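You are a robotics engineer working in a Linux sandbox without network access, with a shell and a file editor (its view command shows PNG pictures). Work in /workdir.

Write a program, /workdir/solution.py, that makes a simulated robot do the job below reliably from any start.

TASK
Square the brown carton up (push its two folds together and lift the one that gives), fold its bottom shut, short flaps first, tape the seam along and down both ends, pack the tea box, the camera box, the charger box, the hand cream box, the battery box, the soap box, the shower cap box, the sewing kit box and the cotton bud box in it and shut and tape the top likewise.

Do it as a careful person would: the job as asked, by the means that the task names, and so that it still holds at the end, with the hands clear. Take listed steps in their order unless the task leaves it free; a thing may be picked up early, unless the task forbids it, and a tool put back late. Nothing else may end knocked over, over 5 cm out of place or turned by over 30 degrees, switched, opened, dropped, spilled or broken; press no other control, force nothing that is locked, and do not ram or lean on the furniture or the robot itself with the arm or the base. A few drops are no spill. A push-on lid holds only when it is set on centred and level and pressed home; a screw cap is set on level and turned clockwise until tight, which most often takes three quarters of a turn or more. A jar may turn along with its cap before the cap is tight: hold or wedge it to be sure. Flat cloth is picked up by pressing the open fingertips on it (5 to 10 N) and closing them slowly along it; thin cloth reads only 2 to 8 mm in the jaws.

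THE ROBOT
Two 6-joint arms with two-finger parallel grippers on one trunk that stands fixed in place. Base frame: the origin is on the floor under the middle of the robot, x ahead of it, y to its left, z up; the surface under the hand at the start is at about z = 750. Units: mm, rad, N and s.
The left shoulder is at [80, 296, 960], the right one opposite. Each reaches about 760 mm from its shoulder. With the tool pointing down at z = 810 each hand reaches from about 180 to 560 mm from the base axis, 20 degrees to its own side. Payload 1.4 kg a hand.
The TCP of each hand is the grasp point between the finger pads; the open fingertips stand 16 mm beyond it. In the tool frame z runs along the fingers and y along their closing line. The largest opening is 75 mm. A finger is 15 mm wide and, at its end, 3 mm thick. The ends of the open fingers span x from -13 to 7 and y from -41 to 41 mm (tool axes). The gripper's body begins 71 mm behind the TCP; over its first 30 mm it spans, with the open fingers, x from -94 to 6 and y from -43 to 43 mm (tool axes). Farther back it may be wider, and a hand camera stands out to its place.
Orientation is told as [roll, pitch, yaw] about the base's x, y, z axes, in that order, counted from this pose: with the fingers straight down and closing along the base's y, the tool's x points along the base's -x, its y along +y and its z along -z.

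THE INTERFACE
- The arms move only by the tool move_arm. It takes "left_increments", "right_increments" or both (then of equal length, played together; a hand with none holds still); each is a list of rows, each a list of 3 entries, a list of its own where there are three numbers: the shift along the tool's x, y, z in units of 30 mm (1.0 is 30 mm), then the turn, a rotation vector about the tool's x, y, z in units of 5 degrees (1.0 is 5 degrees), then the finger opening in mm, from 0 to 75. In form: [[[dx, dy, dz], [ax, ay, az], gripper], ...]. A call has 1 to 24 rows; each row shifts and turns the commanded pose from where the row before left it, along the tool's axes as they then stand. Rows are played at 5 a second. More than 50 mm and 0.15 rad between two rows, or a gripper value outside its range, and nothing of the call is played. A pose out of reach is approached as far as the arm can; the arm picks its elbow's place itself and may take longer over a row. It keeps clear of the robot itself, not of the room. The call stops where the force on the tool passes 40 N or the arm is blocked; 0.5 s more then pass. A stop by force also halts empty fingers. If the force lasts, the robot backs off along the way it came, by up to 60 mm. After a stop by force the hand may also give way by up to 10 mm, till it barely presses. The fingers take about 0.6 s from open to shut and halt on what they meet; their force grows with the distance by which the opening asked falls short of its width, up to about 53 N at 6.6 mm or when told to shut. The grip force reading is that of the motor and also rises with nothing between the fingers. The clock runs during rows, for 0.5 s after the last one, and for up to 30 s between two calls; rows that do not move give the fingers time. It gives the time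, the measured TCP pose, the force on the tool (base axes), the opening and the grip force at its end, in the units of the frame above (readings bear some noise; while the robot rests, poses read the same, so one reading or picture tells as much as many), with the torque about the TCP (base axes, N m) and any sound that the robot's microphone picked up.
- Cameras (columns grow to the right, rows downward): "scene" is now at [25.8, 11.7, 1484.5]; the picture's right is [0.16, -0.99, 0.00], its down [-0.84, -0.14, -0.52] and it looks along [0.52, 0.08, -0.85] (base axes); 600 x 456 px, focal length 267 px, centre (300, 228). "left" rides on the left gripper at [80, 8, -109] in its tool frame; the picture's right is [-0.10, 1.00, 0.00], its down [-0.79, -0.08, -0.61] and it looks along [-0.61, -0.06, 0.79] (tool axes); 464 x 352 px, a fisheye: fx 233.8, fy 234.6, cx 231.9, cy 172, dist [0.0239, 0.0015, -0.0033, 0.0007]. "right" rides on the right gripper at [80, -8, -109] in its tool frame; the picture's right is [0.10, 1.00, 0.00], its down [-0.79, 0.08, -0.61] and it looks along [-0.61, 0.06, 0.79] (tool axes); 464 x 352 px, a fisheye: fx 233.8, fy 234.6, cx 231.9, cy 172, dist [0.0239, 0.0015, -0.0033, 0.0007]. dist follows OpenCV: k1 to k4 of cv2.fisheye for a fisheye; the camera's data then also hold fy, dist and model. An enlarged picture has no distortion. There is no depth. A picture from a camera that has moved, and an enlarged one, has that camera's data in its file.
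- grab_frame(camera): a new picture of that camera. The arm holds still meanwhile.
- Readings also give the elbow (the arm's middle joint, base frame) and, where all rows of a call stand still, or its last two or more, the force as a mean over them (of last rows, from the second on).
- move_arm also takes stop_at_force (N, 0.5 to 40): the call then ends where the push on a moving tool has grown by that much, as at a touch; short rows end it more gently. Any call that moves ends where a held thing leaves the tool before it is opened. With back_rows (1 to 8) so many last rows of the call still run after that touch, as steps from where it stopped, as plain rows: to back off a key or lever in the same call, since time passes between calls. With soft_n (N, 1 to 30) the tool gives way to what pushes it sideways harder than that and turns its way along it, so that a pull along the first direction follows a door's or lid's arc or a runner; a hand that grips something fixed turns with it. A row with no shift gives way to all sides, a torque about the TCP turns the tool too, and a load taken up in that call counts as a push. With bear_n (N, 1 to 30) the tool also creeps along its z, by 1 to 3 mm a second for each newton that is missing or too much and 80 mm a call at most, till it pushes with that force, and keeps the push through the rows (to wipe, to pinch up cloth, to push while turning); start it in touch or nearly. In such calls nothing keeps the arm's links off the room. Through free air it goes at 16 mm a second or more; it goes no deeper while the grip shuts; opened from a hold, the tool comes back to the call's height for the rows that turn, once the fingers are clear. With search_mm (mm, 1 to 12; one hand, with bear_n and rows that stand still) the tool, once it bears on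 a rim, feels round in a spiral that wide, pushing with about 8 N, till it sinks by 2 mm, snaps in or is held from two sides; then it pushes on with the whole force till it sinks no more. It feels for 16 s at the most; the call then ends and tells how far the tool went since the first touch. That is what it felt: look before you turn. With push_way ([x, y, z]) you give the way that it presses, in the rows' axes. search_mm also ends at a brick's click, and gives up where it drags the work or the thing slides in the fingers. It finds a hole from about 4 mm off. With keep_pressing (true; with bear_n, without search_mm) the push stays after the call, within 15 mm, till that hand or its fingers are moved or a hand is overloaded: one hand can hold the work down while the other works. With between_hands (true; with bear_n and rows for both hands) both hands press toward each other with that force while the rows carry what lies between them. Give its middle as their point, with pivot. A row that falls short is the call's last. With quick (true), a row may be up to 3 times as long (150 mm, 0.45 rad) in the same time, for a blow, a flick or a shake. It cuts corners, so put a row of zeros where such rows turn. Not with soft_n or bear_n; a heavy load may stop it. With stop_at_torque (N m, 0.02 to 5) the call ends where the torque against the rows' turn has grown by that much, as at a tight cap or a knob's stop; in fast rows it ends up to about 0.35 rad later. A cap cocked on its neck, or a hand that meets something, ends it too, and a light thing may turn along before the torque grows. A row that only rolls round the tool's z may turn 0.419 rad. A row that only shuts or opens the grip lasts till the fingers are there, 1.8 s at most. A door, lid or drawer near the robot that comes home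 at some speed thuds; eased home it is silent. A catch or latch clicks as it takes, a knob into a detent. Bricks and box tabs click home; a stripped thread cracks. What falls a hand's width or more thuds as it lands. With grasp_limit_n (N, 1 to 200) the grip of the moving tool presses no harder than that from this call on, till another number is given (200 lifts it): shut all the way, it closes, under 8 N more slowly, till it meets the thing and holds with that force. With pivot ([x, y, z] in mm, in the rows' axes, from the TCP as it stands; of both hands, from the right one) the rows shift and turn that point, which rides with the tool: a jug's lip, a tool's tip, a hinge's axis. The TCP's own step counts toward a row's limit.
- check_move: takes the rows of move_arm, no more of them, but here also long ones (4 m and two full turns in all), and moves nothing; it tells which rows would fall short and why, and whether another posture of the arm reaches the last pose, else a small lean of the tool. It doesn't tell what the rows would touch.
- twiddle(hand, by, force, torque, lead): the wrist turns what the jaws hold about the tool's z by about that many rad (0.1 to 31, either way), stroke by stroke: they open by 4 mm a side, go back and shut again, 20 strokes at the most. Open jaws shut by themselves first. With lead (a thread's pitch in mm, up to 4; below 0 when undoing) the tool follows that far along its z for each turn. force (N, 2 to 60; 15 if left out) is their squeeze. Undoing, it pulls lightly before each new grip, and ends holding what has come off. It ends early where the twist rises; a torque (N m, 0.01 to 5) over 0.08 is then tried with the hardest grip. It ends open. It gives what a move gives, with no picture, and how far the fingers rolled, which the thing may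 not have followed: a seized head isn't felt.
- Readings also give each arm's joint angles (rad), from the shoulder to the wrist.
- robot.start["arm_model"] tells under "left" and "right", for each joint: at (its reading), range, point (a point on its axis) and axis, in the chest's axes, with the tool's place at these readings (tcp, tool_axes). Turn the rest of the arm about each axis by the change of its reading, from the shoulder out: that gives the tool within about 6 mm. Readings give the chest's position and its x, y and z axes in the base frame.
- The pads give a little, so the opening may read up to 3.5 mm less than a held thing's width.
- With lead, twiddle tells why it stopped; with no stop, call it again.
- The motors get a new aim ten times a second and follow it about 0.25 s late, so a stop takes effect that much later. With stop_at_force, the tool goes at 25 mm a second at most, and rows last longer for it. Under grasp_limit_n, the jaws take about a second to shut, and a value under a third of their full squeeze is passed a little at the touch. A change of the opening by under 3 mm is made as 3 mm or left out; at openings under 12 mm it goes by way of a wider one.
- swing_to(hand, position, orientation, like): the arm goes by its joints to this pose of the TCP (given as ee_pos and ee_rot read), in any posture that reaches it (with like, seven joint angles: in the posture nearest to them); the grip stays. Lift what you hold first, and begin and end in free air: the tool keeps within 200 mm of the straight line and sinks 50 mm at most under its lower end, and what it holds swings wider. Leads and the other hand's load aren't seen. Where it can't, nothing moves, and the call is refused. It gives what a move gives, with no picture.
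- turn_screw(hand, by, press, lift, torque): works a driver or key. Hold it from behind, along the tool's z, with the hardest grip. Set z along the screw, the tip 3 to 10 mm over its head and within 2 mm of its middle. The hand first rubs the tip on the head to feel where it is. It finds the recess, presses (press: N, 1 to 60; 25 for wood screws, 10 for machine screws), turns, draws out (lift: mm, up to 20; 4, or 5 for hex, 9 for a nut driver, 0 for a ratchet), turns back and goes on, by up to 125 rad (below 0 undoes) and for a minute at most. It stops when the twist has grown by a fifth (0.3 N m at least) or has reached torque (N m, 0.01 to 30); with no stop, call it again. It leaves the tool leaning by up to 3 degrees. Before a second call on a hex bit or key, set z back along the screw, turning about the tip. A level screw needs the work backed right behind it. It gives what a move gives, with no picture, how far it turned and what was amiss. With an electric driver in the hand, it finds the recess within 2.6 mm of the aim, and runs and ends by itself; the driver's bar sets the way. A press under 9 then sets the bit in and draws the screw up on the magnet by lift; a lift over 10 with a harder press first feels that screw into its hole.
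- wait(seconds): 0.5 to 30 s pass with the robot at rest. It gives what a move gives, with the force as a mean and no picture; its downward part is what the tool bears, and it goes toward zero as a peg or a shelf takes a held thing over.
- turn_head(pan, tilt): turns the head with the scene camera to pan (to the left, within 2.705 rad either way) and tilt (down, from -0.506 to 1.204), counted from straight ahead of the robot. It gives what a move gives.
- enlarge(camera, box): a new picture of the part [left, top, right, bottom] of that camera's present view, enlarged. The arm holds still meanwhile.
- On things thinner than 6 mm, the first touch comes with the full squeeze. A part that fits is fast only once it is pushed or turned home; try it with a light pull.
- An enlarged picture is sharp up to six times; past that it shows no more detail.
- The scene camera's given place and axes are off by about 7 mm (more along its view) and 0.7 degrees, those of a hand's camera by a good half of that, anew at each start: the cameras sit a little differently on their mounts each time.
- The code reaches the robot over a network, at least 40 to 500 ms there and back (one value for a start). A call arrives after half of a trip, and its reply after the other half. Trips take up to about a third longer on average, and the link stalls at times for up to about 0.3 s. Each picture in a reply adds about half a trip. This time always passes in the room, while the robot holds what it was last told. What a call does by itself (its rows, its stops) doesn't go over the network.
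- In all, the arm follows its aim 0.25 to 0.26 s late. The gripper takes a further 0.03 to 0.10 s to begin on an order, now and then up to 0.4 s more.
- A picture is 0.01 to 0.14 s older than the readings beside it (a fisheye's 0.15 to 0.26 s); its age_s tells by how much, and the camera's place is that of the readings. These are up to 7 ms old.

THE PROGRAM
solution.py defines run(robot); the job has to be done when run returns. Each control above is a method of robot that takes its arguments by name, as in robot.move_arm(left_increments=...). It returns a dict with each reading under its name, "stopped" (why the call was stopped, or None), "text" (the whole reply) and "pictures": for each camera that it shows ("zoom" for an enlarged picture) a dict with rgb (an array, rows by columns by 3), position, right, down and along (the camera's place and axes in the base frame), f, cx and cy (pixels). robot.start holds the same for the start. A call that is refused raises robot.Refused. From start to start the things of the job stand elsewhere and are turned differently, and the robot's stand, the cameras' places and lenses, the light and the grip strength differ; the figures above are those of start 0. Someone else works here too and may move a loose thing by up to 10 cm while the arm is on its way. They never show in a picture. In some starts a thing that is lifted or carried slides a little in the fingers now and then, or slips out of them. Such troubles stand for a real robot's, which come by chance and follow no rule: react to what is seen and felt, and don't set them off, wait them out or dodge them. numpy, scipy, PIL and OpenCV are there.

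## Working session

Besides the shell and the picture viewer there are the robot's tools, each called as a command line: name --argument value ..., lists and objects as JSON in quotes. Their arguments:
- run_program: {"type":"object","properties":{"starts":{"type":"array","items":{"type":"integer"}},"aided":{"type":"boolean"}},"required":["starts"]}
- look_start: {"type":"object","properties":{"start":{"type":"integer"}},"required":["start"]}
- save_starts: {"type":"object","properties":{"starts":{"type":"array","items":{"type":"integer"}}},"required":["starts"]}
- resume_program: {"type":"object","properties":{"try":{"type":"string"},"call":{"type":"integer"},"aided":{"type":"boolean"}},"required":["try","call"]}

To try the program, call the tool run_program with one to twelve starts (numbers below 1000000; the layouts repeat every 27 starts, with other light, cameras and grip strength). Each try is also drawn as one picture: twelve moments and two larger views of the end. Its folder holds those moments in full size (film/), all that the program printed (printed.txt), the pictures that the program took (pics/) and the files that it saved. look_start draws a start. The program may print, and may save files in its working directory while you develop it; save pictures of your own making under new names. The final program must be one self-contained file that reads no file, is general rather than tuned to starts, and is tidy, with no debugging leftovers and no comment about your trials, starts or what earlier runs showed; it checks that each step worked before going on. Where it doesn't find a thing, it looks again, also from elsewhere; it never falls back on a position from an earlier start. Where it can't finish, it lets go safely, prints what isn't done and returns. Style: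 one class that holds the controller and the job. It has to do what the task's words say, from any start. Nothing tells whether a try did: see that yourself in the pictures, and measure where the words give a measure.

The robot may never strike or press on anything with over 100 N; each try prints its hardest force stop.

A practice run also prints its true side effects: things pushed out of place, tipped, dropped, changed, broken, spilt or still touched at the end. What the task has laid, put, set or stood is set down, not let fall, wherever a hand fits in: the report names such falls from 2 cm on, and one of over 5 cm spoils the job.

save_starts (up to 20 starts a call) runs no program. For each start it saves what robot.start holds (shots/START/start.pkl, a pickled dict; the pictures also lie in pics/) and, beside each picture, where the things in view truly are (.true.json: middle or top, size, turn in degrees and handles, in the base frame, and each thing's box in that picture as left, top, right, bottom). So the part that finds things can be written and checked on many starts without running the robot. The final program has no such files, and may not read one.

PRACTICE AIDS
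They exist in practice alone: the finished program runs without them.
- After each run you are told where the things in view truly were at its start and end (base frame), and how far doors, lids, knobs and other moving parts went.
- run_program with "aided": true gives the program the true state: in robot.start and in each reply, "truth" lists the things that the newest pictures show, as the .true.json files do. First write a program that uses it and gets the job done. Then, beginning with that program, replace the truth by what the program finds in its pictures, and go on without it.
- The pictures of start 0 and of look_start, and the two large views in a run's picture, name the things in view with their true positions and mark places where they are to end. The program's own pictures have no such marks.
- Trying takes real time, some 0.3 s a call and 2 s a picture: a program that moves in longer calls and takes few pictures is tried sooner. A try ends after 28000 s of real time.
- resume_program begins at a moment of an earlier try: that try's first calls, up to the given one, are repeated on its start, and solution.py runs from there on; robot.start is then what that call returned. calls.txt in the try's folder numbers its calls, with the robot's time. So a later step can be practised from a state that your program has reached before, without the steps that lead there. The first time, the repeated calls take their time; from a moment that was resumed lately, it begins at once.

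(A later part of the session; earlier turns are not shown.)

```bash
cd /workdir && wc -l src/*.py && grep -n "    def \|^def " src/d_job.py
```

```text
   232 src/a_head.py
   190 src/a_vision.py
   156 src/a_wcarton.py
    52 src/a_xgun.py
   232 src/b_motion.py
   251 src/c_look.py
   716 src/d_job.py
   301 src/e_boxes.py
   126 src/f_pack.py
    53 src/g_run.py
  2309 total
4:    def set_frame(self, origin, yaw):
8:    def at(self, a, b, z):
11:    def both(self, make, *stages):
15:    def park(self, *hands, aside=0):
25:    def rise(self, *hands, height=None):
34:    def release(self, hand, p):
41:    def forget(self, hand):
45:    def put_back(self, hand):
55:    def gun_side(self):
60:    def see_gun(self, side=0):
74:    def gun_is_at(self, grip, yaw, tolerance):
77:    def grasp_gun(self, side, *places):
79:        def axes(yaw, lean, tilt):
82:        def margin(slant):
98:    def holds_gun(self):
101:    def shift_gun(self, to_grip, to_yaw):
115:    def set_gun_aside(self):
120:    def drag(self, spots, origin, yaw):
136:    def place_flat(self):
151:    def open_carton(self):
165:    def at_fold(self, hand, a, z, force, lean, grip):
172:    def square_up(self, left_grip, right_grip):
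176:        def left(a, z, force=ZERO, more=0):
179:        def right(a, z, force=ZERO, more=0):
182:        def arc(angle, push):
186:        def lift(*stages):
190:        def span():
220:    def on_short_flap(self, hand, edge, yaw, tilt, pitch, grip=None, back=0, lift=0, shear=90):
229:    def check_pinch(self, *hands):
234:    def stand_up(self, to_centre, to_yaw):
261:    def carry(self, centre, yaw):
271:    def erect(self, centre, yaw):
287:    def bent(self, hand, end, *folds):
294:    def on_end_flap(self, end, fold, grip=None, back=0):
301:    def splay(self):
309:    def pinch_short_flaps(self):
322:    def crease(self, end):
327:    def crease_short_flaps(self):
343:    def fingertip(self, a, b, z, push=0):
348:    def bar(self, a, z, lean=44, push=0, b=-6):
353:    def on_left_flap(self, a, z, push=0):
358:    def fold_short_flaps(self):
381:    def check_folds(self, *least):
386:    def on_long_flap(self, side, fold, grip=None, back=0, up=0, push=0):
393:    def pinch_long_flap(self, side, fold):
402:    def swivel(self):
412:    def fold_back_flap(self, fold):
443:    def fold_front_flap(self, fold):
464:    def fold_long_flaps(self):
476:    def straddle(self, b, z, force=ZERO, a=-75, grip=52):
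483:    def take_gun(self):
504:    def gun_path(self):
511:    def lay_gun_down(self):
517:    def roller(self, a, z, lean, push=(0, 0), skew=0, b=0):
523:    def see_roller(self):
537:    def see_roller_on_top(self):
547:    def roll(self, *path):
553:    def anchor(self, z, force=ZERO, back=0, grip=None):
559:    def start_tape(self):
582:    def finish_tape(self):
586:        def roller(a, z, lean, push=(0, 0)):
614:    def tape(self):
629:    def on_front_flap(self, fold, grip=None, back=0):
635:    def haul(self, centre, yaw):
651:    def close(self, centre, yaw):
667:    def hook(self, hand, centre, yaw, pitch, gap=0, squeeze=0):
673:    def lay_down(self, to_centre, to_yaw):
692:    def slide(self, centre, yaw):
703:    def turn_over(self):
```

```bash
cd /workdir && cat src/a_head.py | head -120
```

```text
"""Square up a flat carton, tape its bottom, pack nine boxes in it and tape its top."""
import re
from collections import Counter, namedtuple
from contextlib import suppress
from itertools import product

import cv2
import numpy as np
from scipy.optimize import least_squares
from scipy.spatial.transform import Rotation

LEFT, RIGHT = HANDS = ('left', 'right')
SIDE = {LEFT: 1, RIGHT: -1}
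X, Y, Z = np.eye(3)
ZERO = np.zeros(3)
DOWN = np.diag([-1.0, 1, -1])

# The arms: link lengths, joint ranges, joint stiffness (N mm per rad), frictional lag and play (rad).
UPPER, FORE, CRANK = 264.0, np.hypot(245, 60), np.arctan2(60, 245)
LOW = np.array([-2.58, -1.536, 0.035, -1.536, 0.035, -2.059])
HIGH = np.array([3.02, 2.059, 3.054, 1.536, 3.107, 2.059])
STIFFNESS = np.array([80, 80, 80, 10, 10, 10]) * 1000.0
LAG = np.radians([0.25, 0.66, 0.6, 0.55, 0.45, 0.43])
PLAY = np.radians([0.21, 0.09, 0.02, 0.09, 0.22, 0.11])
TIP = np.array([0, 0, 17.0])
WRIST = np.array([44, 0, 166.3])
ROLLER = np.array([187.0, 33, 0])
GUN_OUTLINE = np.array([(x, y, z) for x, y in ((-108, 0), (45, -68), (120, -68), (202, 30)) for z in (-28, 28)])
FINGERTIPS = np.array([[4.2, -39.6, 17], [4.2, 39.6, 17]])
TABLE = 750.0
FLOOR = 757.0
RIM = {False: 182.6, True: 98.6}  # The height of the short flaps' hinges, by whether the carton stands on its bottom.
GUN_GRIP = 780.0
LIFT = 58.0
RANGE = 0.987  # A box's edges are found a little inside it, and so it seems too far.

# The boxes in packing order: length, width and height as they lie.
BOXES = {'tea': (66, 62, 46), 'camera': (66, 50, 45), 'charger': (64, 48, 34), 'hand cream': (68, 36, 36),
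         'battery': (60, 45, 28), 'soap': (62, 44, 24), 'shower cap': (56, 42, 24), 'sewing kit': (60, 40, 20),
         'cotton bud': (68, 40, 22)}

# Where each box goes, along the carton and across it; those with the same place are stacked.
SLOTS = {'tea': (-43, 34), 'camera': (43, 38), 'charger': (43, -41), 'hand cream': (-42, -44), 'battery': (-43, 34),
         'soap': (-42, -44), 'shower cap': (43, 38), 'sewing kit': (43, -41), 'cotton bud': (43, -41)}

# Tints against the table's: the logarithms of red over green, blue over green, and green.
TINTS = {'tea': (0.07, -1.1, 0.25), 'camera': (-0.03, 0.08, -0.95), 'charger': (-0.02, 0.07, 0.41),
         'hand cream': (0.25, 0.06, 0.07), 'battery': (-0.44, 0.59, -0.44), 'soap': (0.03, -0.07, 0.33),
         'shower cap': (-0.33, -0.14, 0.02), 'sewing kit': (0.82, -0.11, -0.77), 'cotton bud': (0.13, 0.36, -0.26)}
PALE = 'charger', 'soap'

# What stands fixed: its middle, from the middle of the table's front edge (ahead, left), its half sizes and its lean.
# The door's lever counts as a roomy column, since the hands come down from above.
FIXTURES = {'leaflet': (630, 0, 150, 235, 290, 0.42), 'wall': (100, 660, 700, 50, 600, 0), 'lever': (-97, 588, 86, 46, 600, 0)}

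Block = namedtuple('Block', 'centre yaw half lean', defaults=[0])
View = namedtuple('View', 'position axes focal middle dist soft sharp clear')
Fit = namedtuple('Fit', 'explained quality stance x')
Grasp = namedtuple('Grasp', 'cost hand name p R opening width nearest')

# Where the carton stands for closing its bottom, for being turned over, for packing and for closing its top.
BOTTOM_PLACE, TURNING_PLACE = (np.array([462, -115, TABLE]), 11), (np.array([448, -74, TABLE]), -4)
PACKING_PLACE, TOP_PLACE = (np.array([410, -22, TABLE]), 2), (np.array([515, -142, TABLE]), 7)
OPEN_CARTON = Block(*PACKING_PLACE, np.array([94, 178, 195]))
WORK_AREA = Block(np.array([377, -112, TABLE]), 0, np.array([230, 172, 195]))
PLATFORM = Block(np.array([0, 0, TABLE]), 0, np.array([190, 465, 132]))

# Folds of the left, right, front and back flaps, inward from upright.
OPEN, SPLAYED, SPRUNG, SHUT = (0, 0, 0, 0), (-36, -36, 0, 0), (86, 86, 45, 45), (90, 90, 90, 90)


def vec(*parts):
    return np.array(parts, float)


def unit(v):
    return v / np.linalg.norm(v, axis=-1, keepdims=True)


def norm(v):
    return np.linalg.norm(v, axis=-1)


def sin(degrees):
    return np.sin(np.radians(degrees))


def cos(degrees):
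    return np.cos(np.radians(degrees))


def heading(degrees):
    return np.stack([cos(degrees), sin(degrees), 0.0 * degrees], -1)


def bearing(v):
    return np.degrees(np.arctan2(v[1], v[0]))


def wrap(degrees, period=360):
    return (degrees + period / 2) % period - period / 2


def turn(axis, degrees):
    cross = np.cross(np.eye(3), axis)
    return np.eye(3) + np.multiply.outer(sin(degrees), cross) + np.multiply.outer(1 - cos(degrees), cross @ cross)


def rotvec(R):
    return Rotation.from_matrix(R).as_rotvec()


def spin(degrees):
    return Rotation.from_rotvec(degrees, degrees=True).as_matrix()


def tool_axes(fingers, camera):
    """Tool axes from the way the fingers point and the side that the hand camera is on."""
    z = unit(fingers)
    x = unit(camera - z * (z * camera).sum(-1, keepdims=True))
```

```bash
cd /workdir && sed -n 120,232p src/a_head.py && cat src/b_motion.py
```

```text
    x = unit(camera - z * (z * camera).sum(-1, keepdims=True))
    return np.stack([x, np.cross(z, x), z], -1)


def arm_base(hand):
    return vec(60.2, 300 * SIDE[hand], 960.1)


def forward(hand, q):
    """Joint angles to TCP and tool axes."""
    q = np.moveaxis(np.asarray(q, float), -1, 0)
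    side = SIDE[hand]
    swing, fore, pitch = -side * q[0], q[1] + q[2] - CRANK, q[1] + q[2] + q[3] - np.pi / 2
    out = 20 + UPPER * np.sin(q[1]) + FORE * np.sin(fore) + 74 * np.cos(pitch)
    up = UPPER * np.cos(q[1]) + FORE * np.cos(fore) - 74 * np.sin(pitch)
    wrist = turn(Z, np.degrees(swing)) @ turn(Y, np.degrees(pitch)) @ turn(Z, side * (np.degrees(q[4]) - 90))
    R = wrist @ np.c_[-Z, Y, X] @ turn(Z, -side * np.degrees(q[5]))
    centre = arm_base(hand) + np.stack([out * np.cos(swing), out * np.sin(swing), up], -1)
    return centre + R @ WRIST, R


def inverse(hand, p, R):
    """TCP and tool axes to joint angles, with the margin to the nearest limit (below 0: out of reach)."""
    side = SIDE[hand]
    w = p - R @ WRIST - arm_base(hand)
    swing = np.arctan2(w[..., 1], w[..., 0])
    c, s = np.cos(swing), np.sin(swing)
    (xr, xt, xz), (zr, zt, zz) = [(a[..., 0] * c + a[..., 1] * s, a[..., 1] * c - a[..., 0] * s, a[..., 2])
                                  for a in (R[..., 0], R[..., 2])]
    yaw, pitch = np.arcsin(np.clip(zt, -1, 1)), np.arctan2(-zz, zr)
    roll = np.arctan2(xt * np.cos(yaw) - (xr * np.cos(pitch) - xz * np.sin(pitch)) * np.sin(yaw),
                      -xr * np.sin(pitch) - xz * np.cos(pitch))
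    out = np.hypot(w[..., 0], w[..., 1]) - 20 - 74 * np.cos(pitch)
    up = w[..., 2] + 74 * np.sin(pitch)
    span = np.hypot(out, up)
    bend = np.arccos(np.clip((span ** 2 - UPPER ** 2 - FORE ** 2) / (2 * UPPER * FORE), -1, 1))
    shoulder = np.arctan2(out, up) - np.arctan2(FORE * np.sin(bend), UPPER + FORE * np.cos(bend))
    wrist = (pitch - shoulder - bend - CRANK + 1.5 * np.pi) % (2 * np.pi) - np.pi
    q = np.stack([-side * swing, shoulder, bend + CRANK, wrist, np.pi / 2 + side * yaw, -side * roll], -1)
    return q, np.minimum(np.minimum(q - LOW, HIGH - q).min(-1), (UPPER + FORE - span) / 100)


def give(hand, q, force, point):
    """How far the soft joints must be sent beyond q for the tool to exert a force at a point of it."""
    p, R = forward(hand, q[:, None] + np.r_[np.zeros((1, 6)), np.eye(6)] * 1e-4)
    at = p + R @ point
    return ((at[:, 1:] - at[:, :1]) * force[..., None, :]).sum(-1) / 1e-4 / STIFFNESS


_STEPS = np.arange(-72, 73, 6.0)
LEANS = np.stack(np.meshgrid(_STEPS, _STEPS, _STEPS), -1).reshape(-1, 3)
LEANS = LEANS[norm(LEANS) < 75]
LEAN_AXES = spin(LEANS)


def within_reach(hand, points, R, cost=(1, 1, 1), margin=0.06):
    """R, turned as little as lets the fingertips reach all the points (cost weighs the tool's axes)."""
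    points = np.reshape(points, (-1, 1, 3))
    if inverse(hand, points[:, 0] - R @ TIP, np.broadcast_to(R, (len(points), 3, 3)))[1].min() >= margin:
        return R
    options = R @ LEAN_AXES
    room = inverse(hand, points - options @ TIP, options[None])[1].min(0)
    return options[np.argmin(norm(LEANS * cost) + 2000 * np.maximum(margin - room, 0))]


def grid(*axes):
    """Every combination of the values, one row each."""
    return np.stack(np.meshgrid(*axes, indexing='ij'), -1).reshape(-1, len(axes)).astype(float)


def hand_parts(opening):
    """Points on the outside of a hand in its tool frame: the two fingers, the body with the wrist, the camera."""
    depth, share = grid((0, 12, 24, 38, 52, 68), (0, 0.5, 1)).T
    finger = np.c_[6 - (11 + 1.35 * depth) * share, opening / 2 + 3 + depth * (0.33 - 0.18 * share), 17 - depth]
    body = np.r_[grid((-97, -45, 6), (-43, 0, 43), (-60,)), grid((-125, -68, -12, 45), (-45, 45), (-150, -215))]
    return finger, finger * (1, -1, 1), body, grid((72, 104), (-22, 22), (-134, -102))


def gap(block, points):
    """How far points are from a cuboid, which may lean back (below 0: inside it)."""
    local = (points - block.centre) @ (turn(Z, block.yaw) - block.lean * np.outer(Z, X))
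    beyond = np.abs(local) - block.half
    return norm(np.maximum(beyond, 0)) + np.minimum(beyond.max(-1), 0)


def hand_gap(block, p, R, with_gun=False):
    """How far the open hand is from a cuboid in each of many poses."""
    outline = np.concatenate(hand_parts(75) + (GUN_OUTLINE,) * with_gun)
    return gap(block, p[..., None, :] + outline @ np.swapaxes(R, -1, -2)).min(-1)


def corners(block, *shares):
    """Points of an upright cuboid, given as shares of its half sizes."""
    return block.centre + (grid(*shares) * block.half) @ turn(Z, -block.yaw)


def cheapest(options):
    """Of tuples that begin with their cost, the one that costs least, if any."""
    return min(options, key=lambda option: option[0], default=None)


def way(p=None, R=None, grip=None, force=ZERO):
    """A waypoint of the TCP; None keeps what was. force is what the tool is to exert there."""
    return p, R, grip, force


def tip_way(p, R, grip=None, force=ZERO):
    return p - R @ TIP, R, grip, force


def loose_way(hand, p, R, grip=None):
    """A waypoint in free air: the tool may lean about its fingertips to get there."""
    return tip_way(p + R @ TIP, within_reach(hand, p + R @ TIP, R), grip)
class Packer:
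    """The controller and the job. A step that cannot be done raises RuntimeError."""

    def __init__(self, robot):
        self.robot = robot
        self.reading = robot.start
        self.sounds, self.boxes, self.fixtures, self.occupied = [], {}, {}, []
        self.tried, self.unseen, self.stacks = Counter(), Counter(), Counter()
        self.gun, self.gun_home, self.headroom, self.astray, self.taken = None, None, 1025, set(), {}
        self.packer, self.flat_place, self.gun_place = LEFT, None, None
        self.squared = self.creased = self.sealed = self.taped = self.upright = False
        self.offset = {hand: np.zeros(6) for hand in HANDS}
        self.mount = {camera: np.zeros(6) for camera in (*HANDS, 'scene')}
        self.trim = {hand: np.zeros(6) for hand in HANDS}
        self.felt = {hand: np.zeros(6) for hand in HANDS}
        self.drift = {hand: np.zeros(6) for hand in HANDS}
        self.contact = {hand: TIP for hand in HANDS}
        self.load = {hand: (0.0, ZERO) for hand in HANDS}
        self.sent = {hand: self.read_pose(hand) for hand in HANDS}
        self.want = {hand: way(*self.pose(hand), min(75.0, self.opening(hand))) for hand in HANDS}

    # ---------------------------------------------------------------- readings

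    def call(self, control, **arguments):
        reply = getattr(self.robot, control)(**arguments)
        if 'left_ee_pos' in reply:
            self.reading = reply
        self.sounds += [line for line in reply['text'].split('\n') if line.startswith('heard')]
        return reply

    def read_pose(self, hand):
        R = Rotation.from_euler('xyz', self.reading[hand + '_ee_rot']).as_matrix() @ DOWN
        return vec(*self.reading[hand + '_ee_pos']), R

    def joints(self, hand):
        return inverse(hand, *self.read_pose(hand))[0] + self.offset[hand] + self.felt[hand] - PLAY * self.drift[hand]

    def pose(self, hand):
        return forward(hand, self.joints(hand))

    def opening(self, hand):
        return self.reading[hand + '_opening']

    # ---------------------------------------------------------------- motion

    def filled(self, hand, path):
        ways = [self.want[hand]]
        for step in path if isinstance(path, list) else [path]:
            ways.append(tuple(old if new is None else new for old, new in zip(ways[-1], step)))
        return ways

    def move(self, step=30, by_joints=False, fragile=False, pressing=False, **paths):
        """Takes the hands through their waypoints together."""
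        ways = {hand: self.filled(hand, path) for hand, path in paths.items()}
        rows = {hand: [] for hand in ways}
        for i in range(1, max(map(len, ways.values()))):
            legs = {hand: (w[min(i - 1, len(w) - 1)], w[min(i, len(w) - 1)]) for hand, w in ways.items()}
            count = 1
            for hand, (a, b) in legs.items():
                p, R = forward(hand, self.leg(hand, a, b, 16, by_joints))
                angle = norm(rotvec(R[1:] @ R[:-1].transpose(0, 2, 1))).max()
                count = max(count, 16 * norm(np.diff(p, axis=0)).max() / step, 16 * angle / min(0.13, step / 130),
                            norm(b[3] - a[3]) / 4, 4 * (abs(b[2] - a[2]) > 2))
            count = int(np.ceil(count - 0.01))
            for hand, (a, b) in legs.items():
                q = self.leg(hand, a, b, count, by_joints)
                rows[hand] += [(q[k], b[2], a[3] + (b[3] - a[3]) * k / count) for k in range(1, count + 1)]
        self.play(rows, fragile, pressing)

    def swing(self, step=42, **paths):
        """A longer move through free air, after which what was learnt at the last place no longer holds."""
        for hand in paths:
            self.trim[hand], self.felt[hand] = np.zeros((2, 6))
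        self.move(step, by_joints=True, **{hand: self.skirted(hand, path, True) for hand, path in paths.items()})
        for hand in self.astray & set(paths):
            self.astray.remove(hand)
            self.restate(hand)

    def skirted(self, hand, path, by_joints):
        """The path, drawn in and up toward the arm's base where the hand would brush the leaflet."""
        def room(p, R, *_):
            return hand_gap(self.fixtures['leaflet'], p, R, self.load[hand][0] > 0)

        if 'leaflet' not in self.fixtures:
            return path
        ways, around = self.filled(hand, path), []
        needed = np.clip(min(room(*ways[0]), room(*ways[-1])) - 10, 0, 25)
        for a, b in zip(ways, ways[1:]):
            for k, (p, R) in enumerate(zip(*forward(hand, self.leg(hand, a, b, 20, by_joints)[1:])), 1):
                if room(p, R) < needed:
                    places = p + np.outer(range(0, 400, 10), unit((arm_base(hand) - p) * (1, 1, 0)) + 0.8 * Z)
                    around.append(loose_way(hand, places[np.argmax(room(places, R) > needed + 15)], R, b[2]))
                elif k == 20:
                    around.append(b)
        return around

    def restate(self, hand):
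        """Gives a hand its commanded pose outright, which is known only roughly after a call that ended early."""
        p, R = self.sent[hand]
        try:
            self.call('swing_to', hand=hand, position=p.tolist(), like=self.reading[hand + '_joint angles'],
                      orientation=Rotation.from_matrix(R @ DOWN).as_euler('xyz').tolist())
        except self.robot.Refused:
            self.astray.add(hand)

    @staticmethod
    def leg(hand, a, b, count, by_joints):
        share = np.linspace(0, 1, count + 1)[:, None]
        if by_joints:
            q, margin = inverse(hand, np.array([a[0], b[0]]), np.array([a[1], b[1]]))
            q = q[0] + share * (q[1] - q[0])
        else:
            R = a[1] @ Rotation.from_rotvec(share * rotvec(a[1].T @ b[1])).as_matrix()
            q, margin = inverse(hand, a[0] + share * (b[0] - a[0]), R)
        if margin[1:].min() < min(margin[0], 0) - 0.06:
            raise RuntimeError(f'the {hand} hand cannot reach {np.round(b[0])}')
        return np.clip(q, LOW, HIGH)

    def aims(self, hand, rows):
        """The poses to command for rows of (joints, grip, force), allowing for softness and friction."""
        q = np.array([row[0] for row in rows])
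        weight, centre = self.load[hand]
        extra = give(hand, q, np.array([row[2] for row in rows]), self.contact[hand])
        extra += give(hand, q, weight * Z, centre) + self.trim[hand] - self.offset[hand] - self.felt[hand]
        last = inverse(hand, *self.want[hand][:2])[0]
        for i, now in enumerate(q):
            self.drift[hand] = np.clip(self.drift[hand] + (now - last) / 0.003, -1, 1)
            extra[i] += (LAG + PLAY) * self.drift[hand]
            last = now
        return list(zip(*forward(hand, np.clip(q + extra, LOW + 0.003, HIGH - 0.003))))

    def play(self, rows, fragile, pressing):
        """Sends rows to the arms. A lost grip ends it only if fragile, a jolt only if not pressing."""
        total = len(next(iter(rows.values())))
        done = stops = 0
        while done < total:
            part = {hand: rows[hand][done:done + 20] for hand in rows}
            aims = {hand: self.aims(hand, part[hand]) for hand in part}
            steps, source = self.increments(aims, part)
            for first in range(0, len(source), 24):
                reply = self.call('move_arm', **{hand + '_increments': steps[hand][first:first + 24] for hand in part})
                short = re.findall(r'(left|right) hand out of reach.*?row (\d+).*?short by ([\d.]+) mm', reply['text'])
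                halt = re.search(r'row (\d+)', reply['stopped'] or '')
                row = int(halt[1]) if halt else int(short[0][1]) if short else 24
                last = source[min(first + row, len(source)) - 1]
                if short or reply['stopped']:
                    break
            for hand in part:
                q, grip, force = part[hand][last]
                self.want[hand] = (*forward(hand, q), grip, force)
                self.sent[hand] = aims[hand][last]
            done += last + 1
            if reply['stopped']:
                stops += 1
                self.astray.update(HANDS)
                self.sent = {hand: self.read_pose(hand) for hand in HANDS}
                harmless = not fragile if 'left the tool' in reply['stopped'] else pressing and 'force' in reply['stopped']
                if stops > 3 or not harmless:
                    self.halt(reply['stopped'].split(';')[0])
                for hand in HANDS:
                    rows.setdefault(hand, [(inverse(hand, *self.want[hand][:2])[0], *self.want[hand][2:])] * total)
                done -= 1
            elif short:
                for hand, _, _ in short:
                    self.astray.add(hand)
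                    extra = inverse(hand, *self.sent[hand])[0] - part[hand][last][0]
                    self.sent[hand] = forward(hand, self.joints(hand) + extra)
                if max(float(gap) for _, _, gap in short) > 25:
                    self.halt('a hand could not get there')

    def halt(self, reason):
        for hand in HANDS:
            self.want[hand] = way(*self.pose(hand), self.want[hand][2])
        raise RuntimeError(reason)

    def increments(self, aims, rows):
        """Commanded poses as rows of move_arm, split where too long, and the pose that each row leads to."""
        steps, source, last = {hand: [] for hand in aims}, [], dict(self.sent)
        for i in range(len(next(iter(aims.values())))):
            gaps = {hand: (aims[hand][i][0] - last[hand][0], rotvec(last[hand][1].T @ aims[hand][i][1]))
                    for hand in aims}
            count = int(max(max(norm(shift) / 49, norm(twist) / 0.148) for shift, twist in gaps.values())) + 1
            source += [i] * count
            for hand, (shift, twist) in gaps.items():
                for k in range(count):
                    R = last[hand][1] @ Rotation.from_rotvec(twist * k / count).as_matrix()
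                    steps[hand].append([(R.T @ shift / count / 30).tolist(),
                                        (np.degrees(twist) / count / 5).tolist(), float(rows[hand][i][1])])
                last[hand] = aims[hand][i]
        return steps, source

    def miss(self, hand):
        """From where the hand's working point is to where it is wanted."""
        (p, R), (q, Q) = self.pose(hand), self.want[hand][:2]
        return q - p + (Q - R) @ self.contact[hand]

    def retrim(self, hand):
        """Trims the commands of a hand in free air by what its joints miss, and gives that."""
        miss = inverse(hand, *self.want[hand][:2])[0] - self.joints(hand)
        sent = inverse(hand, *self.sent[hand])[0]
        self.trim[hand] = np.clip(self.trim[hand] + np.clip(0.9 * miss, LOW - sent, HIGH - sent), -0.1, 0.1)
        return miss

    def settle(self, *hands, tolerance=2.5):
        """Brings hands in free air to read where they are wanted."""
        for _ in range(3):
            off = [hand for hand in hands if norm(self.miss(hand)) > tolerance]
            if not off:
                return
            for hand in off:
                self.drift[hand] = np.clip(self.drift[hand] + self.retrim(hand) / 0.008, -1, 1)
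            self.move(**dict.fromkeys(off, way()))

    def correct(self, hand, shift):
        """Takes a hand to be that far from where it reads."""
        p, R = self.pose(hand)
        self.felt[hand] = self.felt[hand] + inverse(hand, p + shift, R)[0] - inverse(hand, p, R)[0]

    def feel(self, hand, normal, limit=15):
        """Corrects a hand's readings by the face that it presses on, which is where the hand is wanted."""
        self.correct(hand, normal * np.clip(self.miss(hand) @ normal, -limit, limit))

    def shifted(self, hand, shift, grip=None):
        return way(self.want[hand][0] + shift, None, grip)

    def withdrawn(self, hand, distance):
        p, R = self.want[hand][:2]
        return loose_way(hand, p - distance * R[:, 2], R)

    def relax(self):
        """Takes the strain out of both arms: they are to stay where they are."""
        self.move(**{hand: way(*self.pose(hand)) for hand in HANDS})
```

```bash
cd /workdir && sed -n 1,345p src/d_job.py
```

```text
    # ---------------------------------------------------------------- the carton's frame

    def set_frame(self, origin, yaw):
        """u runs to the right along the carton, v away from the robot."""
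        self.origin, self.yaw, self.u, self.v = origin, yaw, heading(yaw - 90), heading(yaw)

    def at(self, a, b, z):
        return self.origin + a * self.u + b * self.v + z * Z

    def both(self, make, *stages):
        """Paths for the two hands from make(hand, *stage)."""
        return {hand: [make(hand, *stage) for stage in stages] for hand in HANDS}

    def park(self, *hands, aside=0):
        """Takes hands up and aside, out of the head camera's view of the work."""
        paths = {}
        for hand in hands or HANDS:
            p = vec(315 - aside / 2, (340 + aside) * SIDE[hand], self.headroom)
            if 'wall' in self.fixtures:
                p[1] -= max(115 - gap(self.fixtures['wall'], p), 0)
            paths[hand] = tip_way(p, tool_axes(heading(SIDE[hand] * 10) * 0.3 - Z, -X))
        self.swing(**paths)

    def rise(self, *hands, height=None):
        """Takes hands straight up, above the carton or to a given height, and parks them."""
        paths = {}
        for hand in hands or HANDS:
            p, R = self.want[hand][:2]
            paths[hand] = loose_way(hand, p + max((height or self.headroom) - (p + R @ TIP)[2], 0) * Z, R)
        self.swing(**paths)
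        self.park(*hands)

    def release(self, hand, p):
        """Lowers what a hand holds until the TCP is at p, lets go of it and takes the hand up."""
        self.move(10, **{hand: way(p + 4 * Z)})
        self.forget(hand)
        self.move(10, pressing=True, **{hand: [way(p), way(), way(grip=min(75, self.opening(hand) + 38)), way(p + 50 * Z)]})
        self.move(**{hand: loose_way(hand, p + 130 * Z, self.want[hand][1])})

    def forget(self, hand):
        self.load[hand], self.contact[hand] = (0.0, ZERO), TIP
        self.taken.pop(hand, None)

    def put_back(self, hand):
        """Returns what a hand holds to where it was taken."""
        (p, R), (q, Q) = self.taken[hand], self.want[hand][:2]
        lift = max(985 - (q + Q @ self.contact[hand])[2], 0) * Z
        self.swing(**{hand: [loose_way(hand, q + lift, Q), loose_way(hand, p + 200 * Z, R)]})
        self.move(**{hand: way(p + 50 * Z, R)})
        self.release(hand, p)

    # ---------------------------------------------------------------- the tape gun

    def gun_side(self):
        """Whether the right hand reaches the lying gun with its camera on the nose's side (1) or the other (-1)."""
        grip, yaw = self.gun
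        return -1 if abs(wrap(yaw - bearing(grip - arm_base(RIGHT)))) < 100 else 1

    def see_gun(self, side=0):
        """Finds the lying gun with the right hand's camera, at last from above it."""
        for attempt in range(6):
            if self.gun:
                grip, nose = self.gun[0], heading(self.gun[1])
                camera = nose * (side if side and not attempt else self.gun_side())
                self.swing(right=loose_way(RIGHT, grip + 150 * Z + 22 * (nose + camera), tool_axes(-Z, camera), 75))
            grip, yaw, match = find_gun(self.look(RIGHT) if self.gun else self.overlook(attempt))
            self.report_gun(grip, yaw, match)
            expected, self.gun = self.gun, (grip, yaw) if match > 0.3 else None
            if expected and self.gun and self.gun_is_at(*expected, 30):
                return
        raise RuntimeError('cannot find the tape gun')

    def gun_is_at(self, grip, yaw, tolerance):
        return norm(self.gun[0] - grip) < tolerance and abs(wrap(self.gun[1] - yaw)) < tolerance / 2.3

    def grasp_gun(self, side, *places):
        """Grasps the lying gun's handle, the hand leaning no more than it must to reach these places. Whether it holds."""
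        def axes(yaw, lean, tilt):
            return turn(Z, yaw) @ turn(X, tilt) @ tool_axes(X * sin(lean) - Z * cos(lean), side * X)

        def margin(slant):
            return min(0.05, *[inverse(RIGHT, p + 50 * Z, axes(yaw, *slant))[1] for p, yaw in (self.gun, *places)])

        slants = sorted(product(range(-24, 41, 4), range(-40, 41, 5)), key=lambda slant: np.abs(slant) @ (1, 6))
        grip, R = self.gun[0], axes(self.gun[1], *(max(slants, key=margin) if places else slants[0]))
        self.limit_grip(200, RIGHT)
        self.swing(right=loose_way(RIGHT, grip + 110 * Z, R, 60))
        self.move(right=way(grip + 50 * Z, R))
        self.settle(RIGHT)
        self.move(15, right=[way(grip), way(grip=0)])
        if 18 < self.opening(RIGHT) < 25 + 30 * abs(R[2, 1]):
            self.load[RIGHT], self.taken[RIGHT] = (5.0, side * vec(54, -15, 0)), (grip, R)
            return True
        self.move(right=[way(grip=75), way(grip + 50 * Z)])
        return False

    def holds_gun(self):
        return abs(self.opening(RIGHT) - 21.5) < 3.5

    def shift_gun(self, to_grip, to_yaw):
        """Lifts the lying gun a little and lays it down elsewhere."""
        for _ in range(5):
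            self.see_gun()
            if self.gun_is_at(to_grip, to_yaw, 20):
                return self.park(RIGHT)
            self.gun_home = self.gun_home or self.gun
            if self.grasp_gun(self.gun_side(), (to_grip, to_yaw)):
                to_R = turn(Z, to_yaw - self.gun[1]) @ self.want[RIGHT][1]
                self.move(15, right=[way(self.gun[0] + 22 * Z), way(to_grip + 22 * Z, to_R)])
                self.release(RIGHT, to_grip)
                self.gun = to_grip, to_yaw
        raise RuntimeError('the tape gun does not stay in the hand')

    def set_gun_aside(self):
        self.shift_gun(*self.gun_place)

    # ---------------------------------------------------------------- squaring

    def drag(self, spots, origin, yaw):
        """Slides the carton to another place under two fingertips, the left and the right one's at spots."""
        paths = {}
        for hand, (a, b, z) in zip(HANDS, spots):
            track = [self.origin + share * (origin - self.origin) + z * Z
                     + turn(Z, self.yaw + share * (yaw - self.yaw)) @ vec(b, -a, 0) for share in (0, 0.33, 0.67, 1)]
            p, q = track[0], track[-1]
            R = within_reach(hand, [p + 60 * Z, q + 60 * Z], tool_axes(-Z, arm_base(hand) - p), (3, 1, 2), 0.12)
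            pull = 3 * unit(q - p) - 6 * Z
            paths[hand] = [tip_way(p + 60 * Z, R, 0), tip_way(p + 10 * Z, R), tip_way(p, R, 0, -6 * Z),
                           *[tip_way(point, R, 0, pull) for point in track], tip_way(q, R, 0, -4 * Z),
                           tip_way(q, R), tip_way(q + 15 * Z, R, 14), tip_way(q + 60 * Z, R)]
        self.swing(**{hand: path[0] for hand, path in paths.items()})
        self.move(**{hand: path[1] for hand, path in paths.items()})
        self.move(12, pressing=True, **{hand: path[2:] for hand, path in paths.items()})

    def place_flat(self):
        """Slides the flat carton, in short strokes, to where both hands reach its folds."""
        for _ in range(8):
            self.see_flat(self.flat.centre, 30)
            shift, angle = self.flat_place[0] - self.origin, self.flat_place[1] - self.yaw
            if norm(shift) < 18 and abs(angle) < 4:
                return
            share = 1 / max(1, norm(shift) / 110, abs(angle) / 16)
            place, yaw = self.origin + share * shift, self.yaw + share * angle
            spots = (220, -20, 8), (180, 0, 8), (150, 25, 8), (90, 30, 8)
            self.drag([(-70, -20, 8), max(spots, key=lambda spot: min(self.at(*spot)[0], 280))], place, yaw)
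            self.flat = self.flat._replace(centre=place + 85 * heading(yaw - 90), yaw=yaw)
            self.park()
        raise RuntimeError('the flat carton does not slide')

    def open_carton(self):
        self.limit_grip(200, *HANDS)
        for grips in ((3, 10), (5, 9), (0, 10), (3, 12)):
            self.place_flat()
            lifted = self.square_up(*grips)
            self.park()
            if lifted:
                self.see_carton((*self.at(50, 0, 0)[:2], self.yaw, 50), (20, 30, 5, 30, *OPEN), (True, False, OPEN))
            if self.shear > 50:
                del self.fixtures['flat']
                self.squared = True
                return
        raise RuntimeError('the carton does not open')

    def at_fold(self, hand, a, z, force, lean, grip):
        """The edge of the upper fingertip at a fold of the flat carton; the opening sets its height over the lower one."""
        inward = self.u * SIDE[hand]
        R = tool_axes(inward * sin(lean) - Z * cos(lean) + 0.35 * self.v, -self.v)
        edge = TIP - Y * SIDE[hand] * (3 + grip / 2)
        return way(self.at(a, -10, z + (6 + grip) * sin(lean)) - R @ edge, R, grip, force)

    def square_up(self, left_grip, right_grip):
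        """Pushes the folds together, lifts the right one and takes it well past upright. Whether it gave."""
        u = self.u

        def left(a, z, force=ZERO, more=0):
            return self.at_fold(LEFT, a, z, force, 40 + more, left_grip)

        def right(a, z, force=ZERO, more=0):
            return self.at_fold(RIGHT, a, z, force, 37 + more, right_grip)

        def arc(angle, push):
            return right(120 + 170 * cos(angle), 170 * sin(angle) - 6, -push * (u * cos(angle) + Z * sin(angle)),
                         -angle / 10)

        def lift(*stages):
            self.move(10, pressing=True, right=[arc(*stage) for stage in stages],
                      left=[left(-120, 0, max(push * cos(angle) - 4, 0) * u - 8 * Z, angle / 10) for angle, push in stages])

        def span():
            return norm(np.subtract(*[p + R @ TIP for p, R in map(self.pose, HANDS)]))

        self.swing(left=left(-140, 90), right=right(310, 90))
        self.move(left=left(-138, 25), right=right(308, 25))
        self.settle(*HANDS)
        self.move(8, pressing=True, left=left(-132, 0, -8 * Z), right=right(304, 0, -6 * Z))
        self.feel(RIGHT, Z)
        self.move(8, pressing=True, right=[right(304, 0, -2 * Z), right(278, 0, -5 * u - 2 * Z)])
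        self.origin = self.origin - 12 * u
        self.move(10, pressing=True, left=left(-120, 0, 11 * u - 8 * Z), right=right(290, 0, -14 * u - 2 * Z))
        flat = span()
        for more in 0, 3, 6:
            lift((14, 16 + more), (28, 19 + more))
            self.call('wait', seconds=1)
            lift((45, 14 + more))
            self.report_lift(flat - span())
            if span() < flat - 10:
                break
        else:
            lift((14, 10), (4, 3))
            self.move(10, pressing=True, left=[left(-125, 5), left(-140, 70)], right=[right(305, 10), right(315, 70)])
            return False
        lift((60, 9), (80, 6), (98, 6))
        self.move(left=[left(-140, 70, more=10), left(-195, 200, more=-22)])
        self.move(10, right=[arc(115, 7), arc(135, 7), arc(120, 3), arc(105, 3), arc(90, 3), right(210, 215, more=-9)])
        return True

    # ---------------------------------------------------------------- turning the carton

    def on_short_flap(self, hand, edge, yaw, tilt, pitch, grip=None, back=0, lift=0, shear=90):
        """A pinch on the near short flap of the carton tilted up about its far edge on the table."""
        ahead, u = heading(yaw), heading(yaw - 90)
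        along, across = ahead * cos(tilt) - Z * sin(tilt), ahead * sin(tilt) + Z * cos(tilt)
        flap = u * cos(shear) + across * sin(shear)
        fingers, (height, depth) = along * cos(pitch) - flap * sin(pitch), (110, 14) if pitch > 0 else (92, 30)
        p = edge + (3 + lift) * Z - SIDE[hand] * 121 * u + height * flap - (self.length - depth) * along - back * fingers
        return way(p, tool_axes(fingers, -flap), grip)

    def check_pinch(self, *hands):
        for hand in hands:
            if not 0.8 < self.opening(hand) < 5.5:
                raise RuntimeError(f'the {hand} hand does not hold its flap')

    def stand_up(self, to_centre, to_yaw):
        """Takes the lying carton by its near short flaps and stands it on its far end."""
        self.length = 189 if self.upright else 270
        start, yaw, shear = self.at(0, self.length - 135, 0), self.yaw, self.shear
        end = to_centre - 86 * heading(to_yaw)
        half, pinch = vec(485, (start[1] + end[1]) / 2, TABLE), self.on_short_flap
        self.swing(left=pinch(LEFT, start + 120 * Z, yaw, 0, 40, 75, 45, 0, shear))
        self.move(left=pinch(LEFT, start, yaw, 0, 18, 75, np.clip(self.at(-121, -135, 0)[0] - 318, 24, 46), 22, shear))
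        self.settle(LEFT, tolerance=4)
        self.move(left=[pinch(LEFT, start, yaw, 0, 10, 75, 0, 0, shear), way(grip=0)])
        self.note_('pinched')
        self.check_pinch(LEFT)
        self.move(15, left=[pinch(LEFT, start, yaw, 10, 10, 0, 0, 0, 85), pinch(LEFT, (start + half) / 2, yaw, 30, 10),
                            pinch(LEFT, half, 0, 50, 10)])
        self.note_('50')
        self.check_pinch(LEFT)
        self.swing(right=pinch(RIGHT, half, 0, 50, -35, 75, 100))
        self.move(right=[pinch(RIGHT, half, 0, 50, -35), way(grip=0)])
        self.check_pinch(RIGHT)
        self.move(left=[way(grip=24), pinch(LEFT, half, 0, 50, -35), way(grip=0)])
        self.note_('regrasped')
        self.check_pinch(*HANDS)
        stages = (half, 0, 53, 16), (0.6 * half + 0.4 * end, 0.33, 66, 22), (end + 15 * Y, 0.5, 84, 24), (end, 1, 93, 22), (end, 1, 90, -2)
        self.move(15, **self.both(pinch, *[(edge, share * to_yaw, tilt, -35, 0, 0, lift) for edge, share, tilt, lift in stages]))
        self.relax()
        self.set_frame(to_centre + (self.length - 87.5) * Z, to_yaw)

    def carry(self, centre, yaw):
        """Lifts the standing carton by its pinched short flaps and sets it down at another place."""
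        Q, to = turn(Z, yaw - self.yaw), np.r_[centre[:2], self.origin[2]]
        paths = {}
        for hand, (p, R, _, _) in self.want.items():
            q = to + Q @ (p - self.origin)
            paths[hand] = [way(p + 12 * Z), way(q + 12 * Z, Q @ R), way(q)]
        self.move(12, **paths)
        self.set_frame(to, yaw)

    def erect(self, centre, yaw):
        """Gets the squared carton to stand at a place, its short flaps upright between the fingers of both hands."""
        self.headroom = 1025 if self.upright else 1065
        if self.lying:
            self.stand_up(*((centre, yaw) if self.upright else (centre - (12, 12, 0), yaw - 3)))
        else:
            self.pinch_short_flaps()
            self.carry(centre, yaw)
        for attempt in range(4):
            self.check_pinch(*HANDS)
            self.see_standing(OPEN, 5, 20)
            if norm((self.origin - centre)[:2]) < 14 + 5 * attempt and abs(self.yaw - yaw) < 2.5 + attempt:
                return
            self.carry(centre, yaw)
        raise RuntimeError('the carton does not come to its place')

    def bent(self, hand, end, *folds):
        """The path that folds the upright short flap at one end, pinched by a hand, inward by these angles."""
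        p, R = self.want[hand][:2]
        hinge = np.r_[p[:2], self.origin[2]]
        turns = [turn(heading(self.yaw - 90 + self.shear), fold * SIDE[end]) for fold in folds]
        return [way(hinge + Q @ (p - hinge), Q @ R) for Q in turns]

    def on_end_flap(self, end, fold, grip=None, back=0):
        """A pinch from above on the standing carton's short flap at one end."""
        along = heading(self.yaw - 90 + self.shear)
        Q = turn(along, fold * SIDE[end])
        R = Q @ tool_axes(along * sin(35) - Z * cos(35), -along)
        return way(self.at(-121 * SIDE[end], 6, 0) + Q @ ((65 + back) * Z) - back / 2 * along, R, grip)

    def splay(self):
        """Bends the short flaps, both still pinched, outward and out of the packing hand's way."""
        self.move(15, **{hand: self.bent(hand, hand, -25, -50, -80, -40) for hand in HANDS})
        self.note_('splayed')
        self.move(**{hand: [way(grip=34), self.withdrawn(hand, 70)] for hand in HANDS})
        self.rise()
        self.see_standing(SPLAYED, (8, 8, 3, 3))

    def pinch_short_flaps(self):
        """Pinches both short flaps and takes them upright; a splayed left one is bent back so that it stays so."""
        folds, pinch = dict(zip(HANDS, self.folds)), self.on_end_flap
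        self.swing(**{hand: [loose_way(hand, *pinch(hand, folds[hand] * 0.4, 55, 95)[:3]), pinch(hand, folds[hand], 55, 60)]
                      for hand in HANDS})
        self.settle(*HANDS)
        self.move(**{hand: [pinch(hand, folds[hand]), way(grip=0)] for hand in HANDS})
        self.check_pinch(*HANDS)
        self.move(15, left=[pinch(LEFT, share * folds[LEFT]) for share in (0.5, 0, -0.67, 0)],
                  right=[pinch(RIGHT, share * folds[RIGHT]) for share in (1, 1, 0.5, 0)])

    # ---------------------------------------------------------------- folding

    def crease(self, end):
        self.move(15, right=self.bent(RIGHT, end, 15, 30, 52, 25))
        self.move(right=[way(grip=40), self.withdrawn(RIGHT, 75)])
        self.rise(RIGHT)

    def crease_short_flaps(self):
        """Bends both short flaps inward, so that they stay leaning. Both hands pinch them at first."""
        self.move(left=[way(grip=40), self.withdrawn(LEFT, 70)])
        self.rise(LEFT)
        self.crease(RIGHT)
        self.see_standing((0, 22, 0, 0), (8, 10, 3, 3))
        fold = self.folds[0]
        p, R = self.on_end_flap(LEFT, fold, back=60)[:2]
        self.swing(right=[loose_way(RIGHT, p + height * Z, R, 60) for height in (35, 0)])
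        self.settle(RIGHT)
        self.move(right=[self.on_end_flap(LEFT, fold), way(grip=0), self.on_end_flap(LEFT, 0)])
        self.check_pinch(RIGHT)
        self.crease(LEFT)
        self.see_standing((20, 20, 0, 0), (10, 10, 3, 3))
        self.creased = True

    def fingertip(self, a, b, z, push=0):
        """The right fingertips over the carton, the hand leaning out over its right end."""
        R = tool_axes(0.45 * self.v - self.u * sin(25) - Z * cos(25), 0.7 * self.u - self.v)
```

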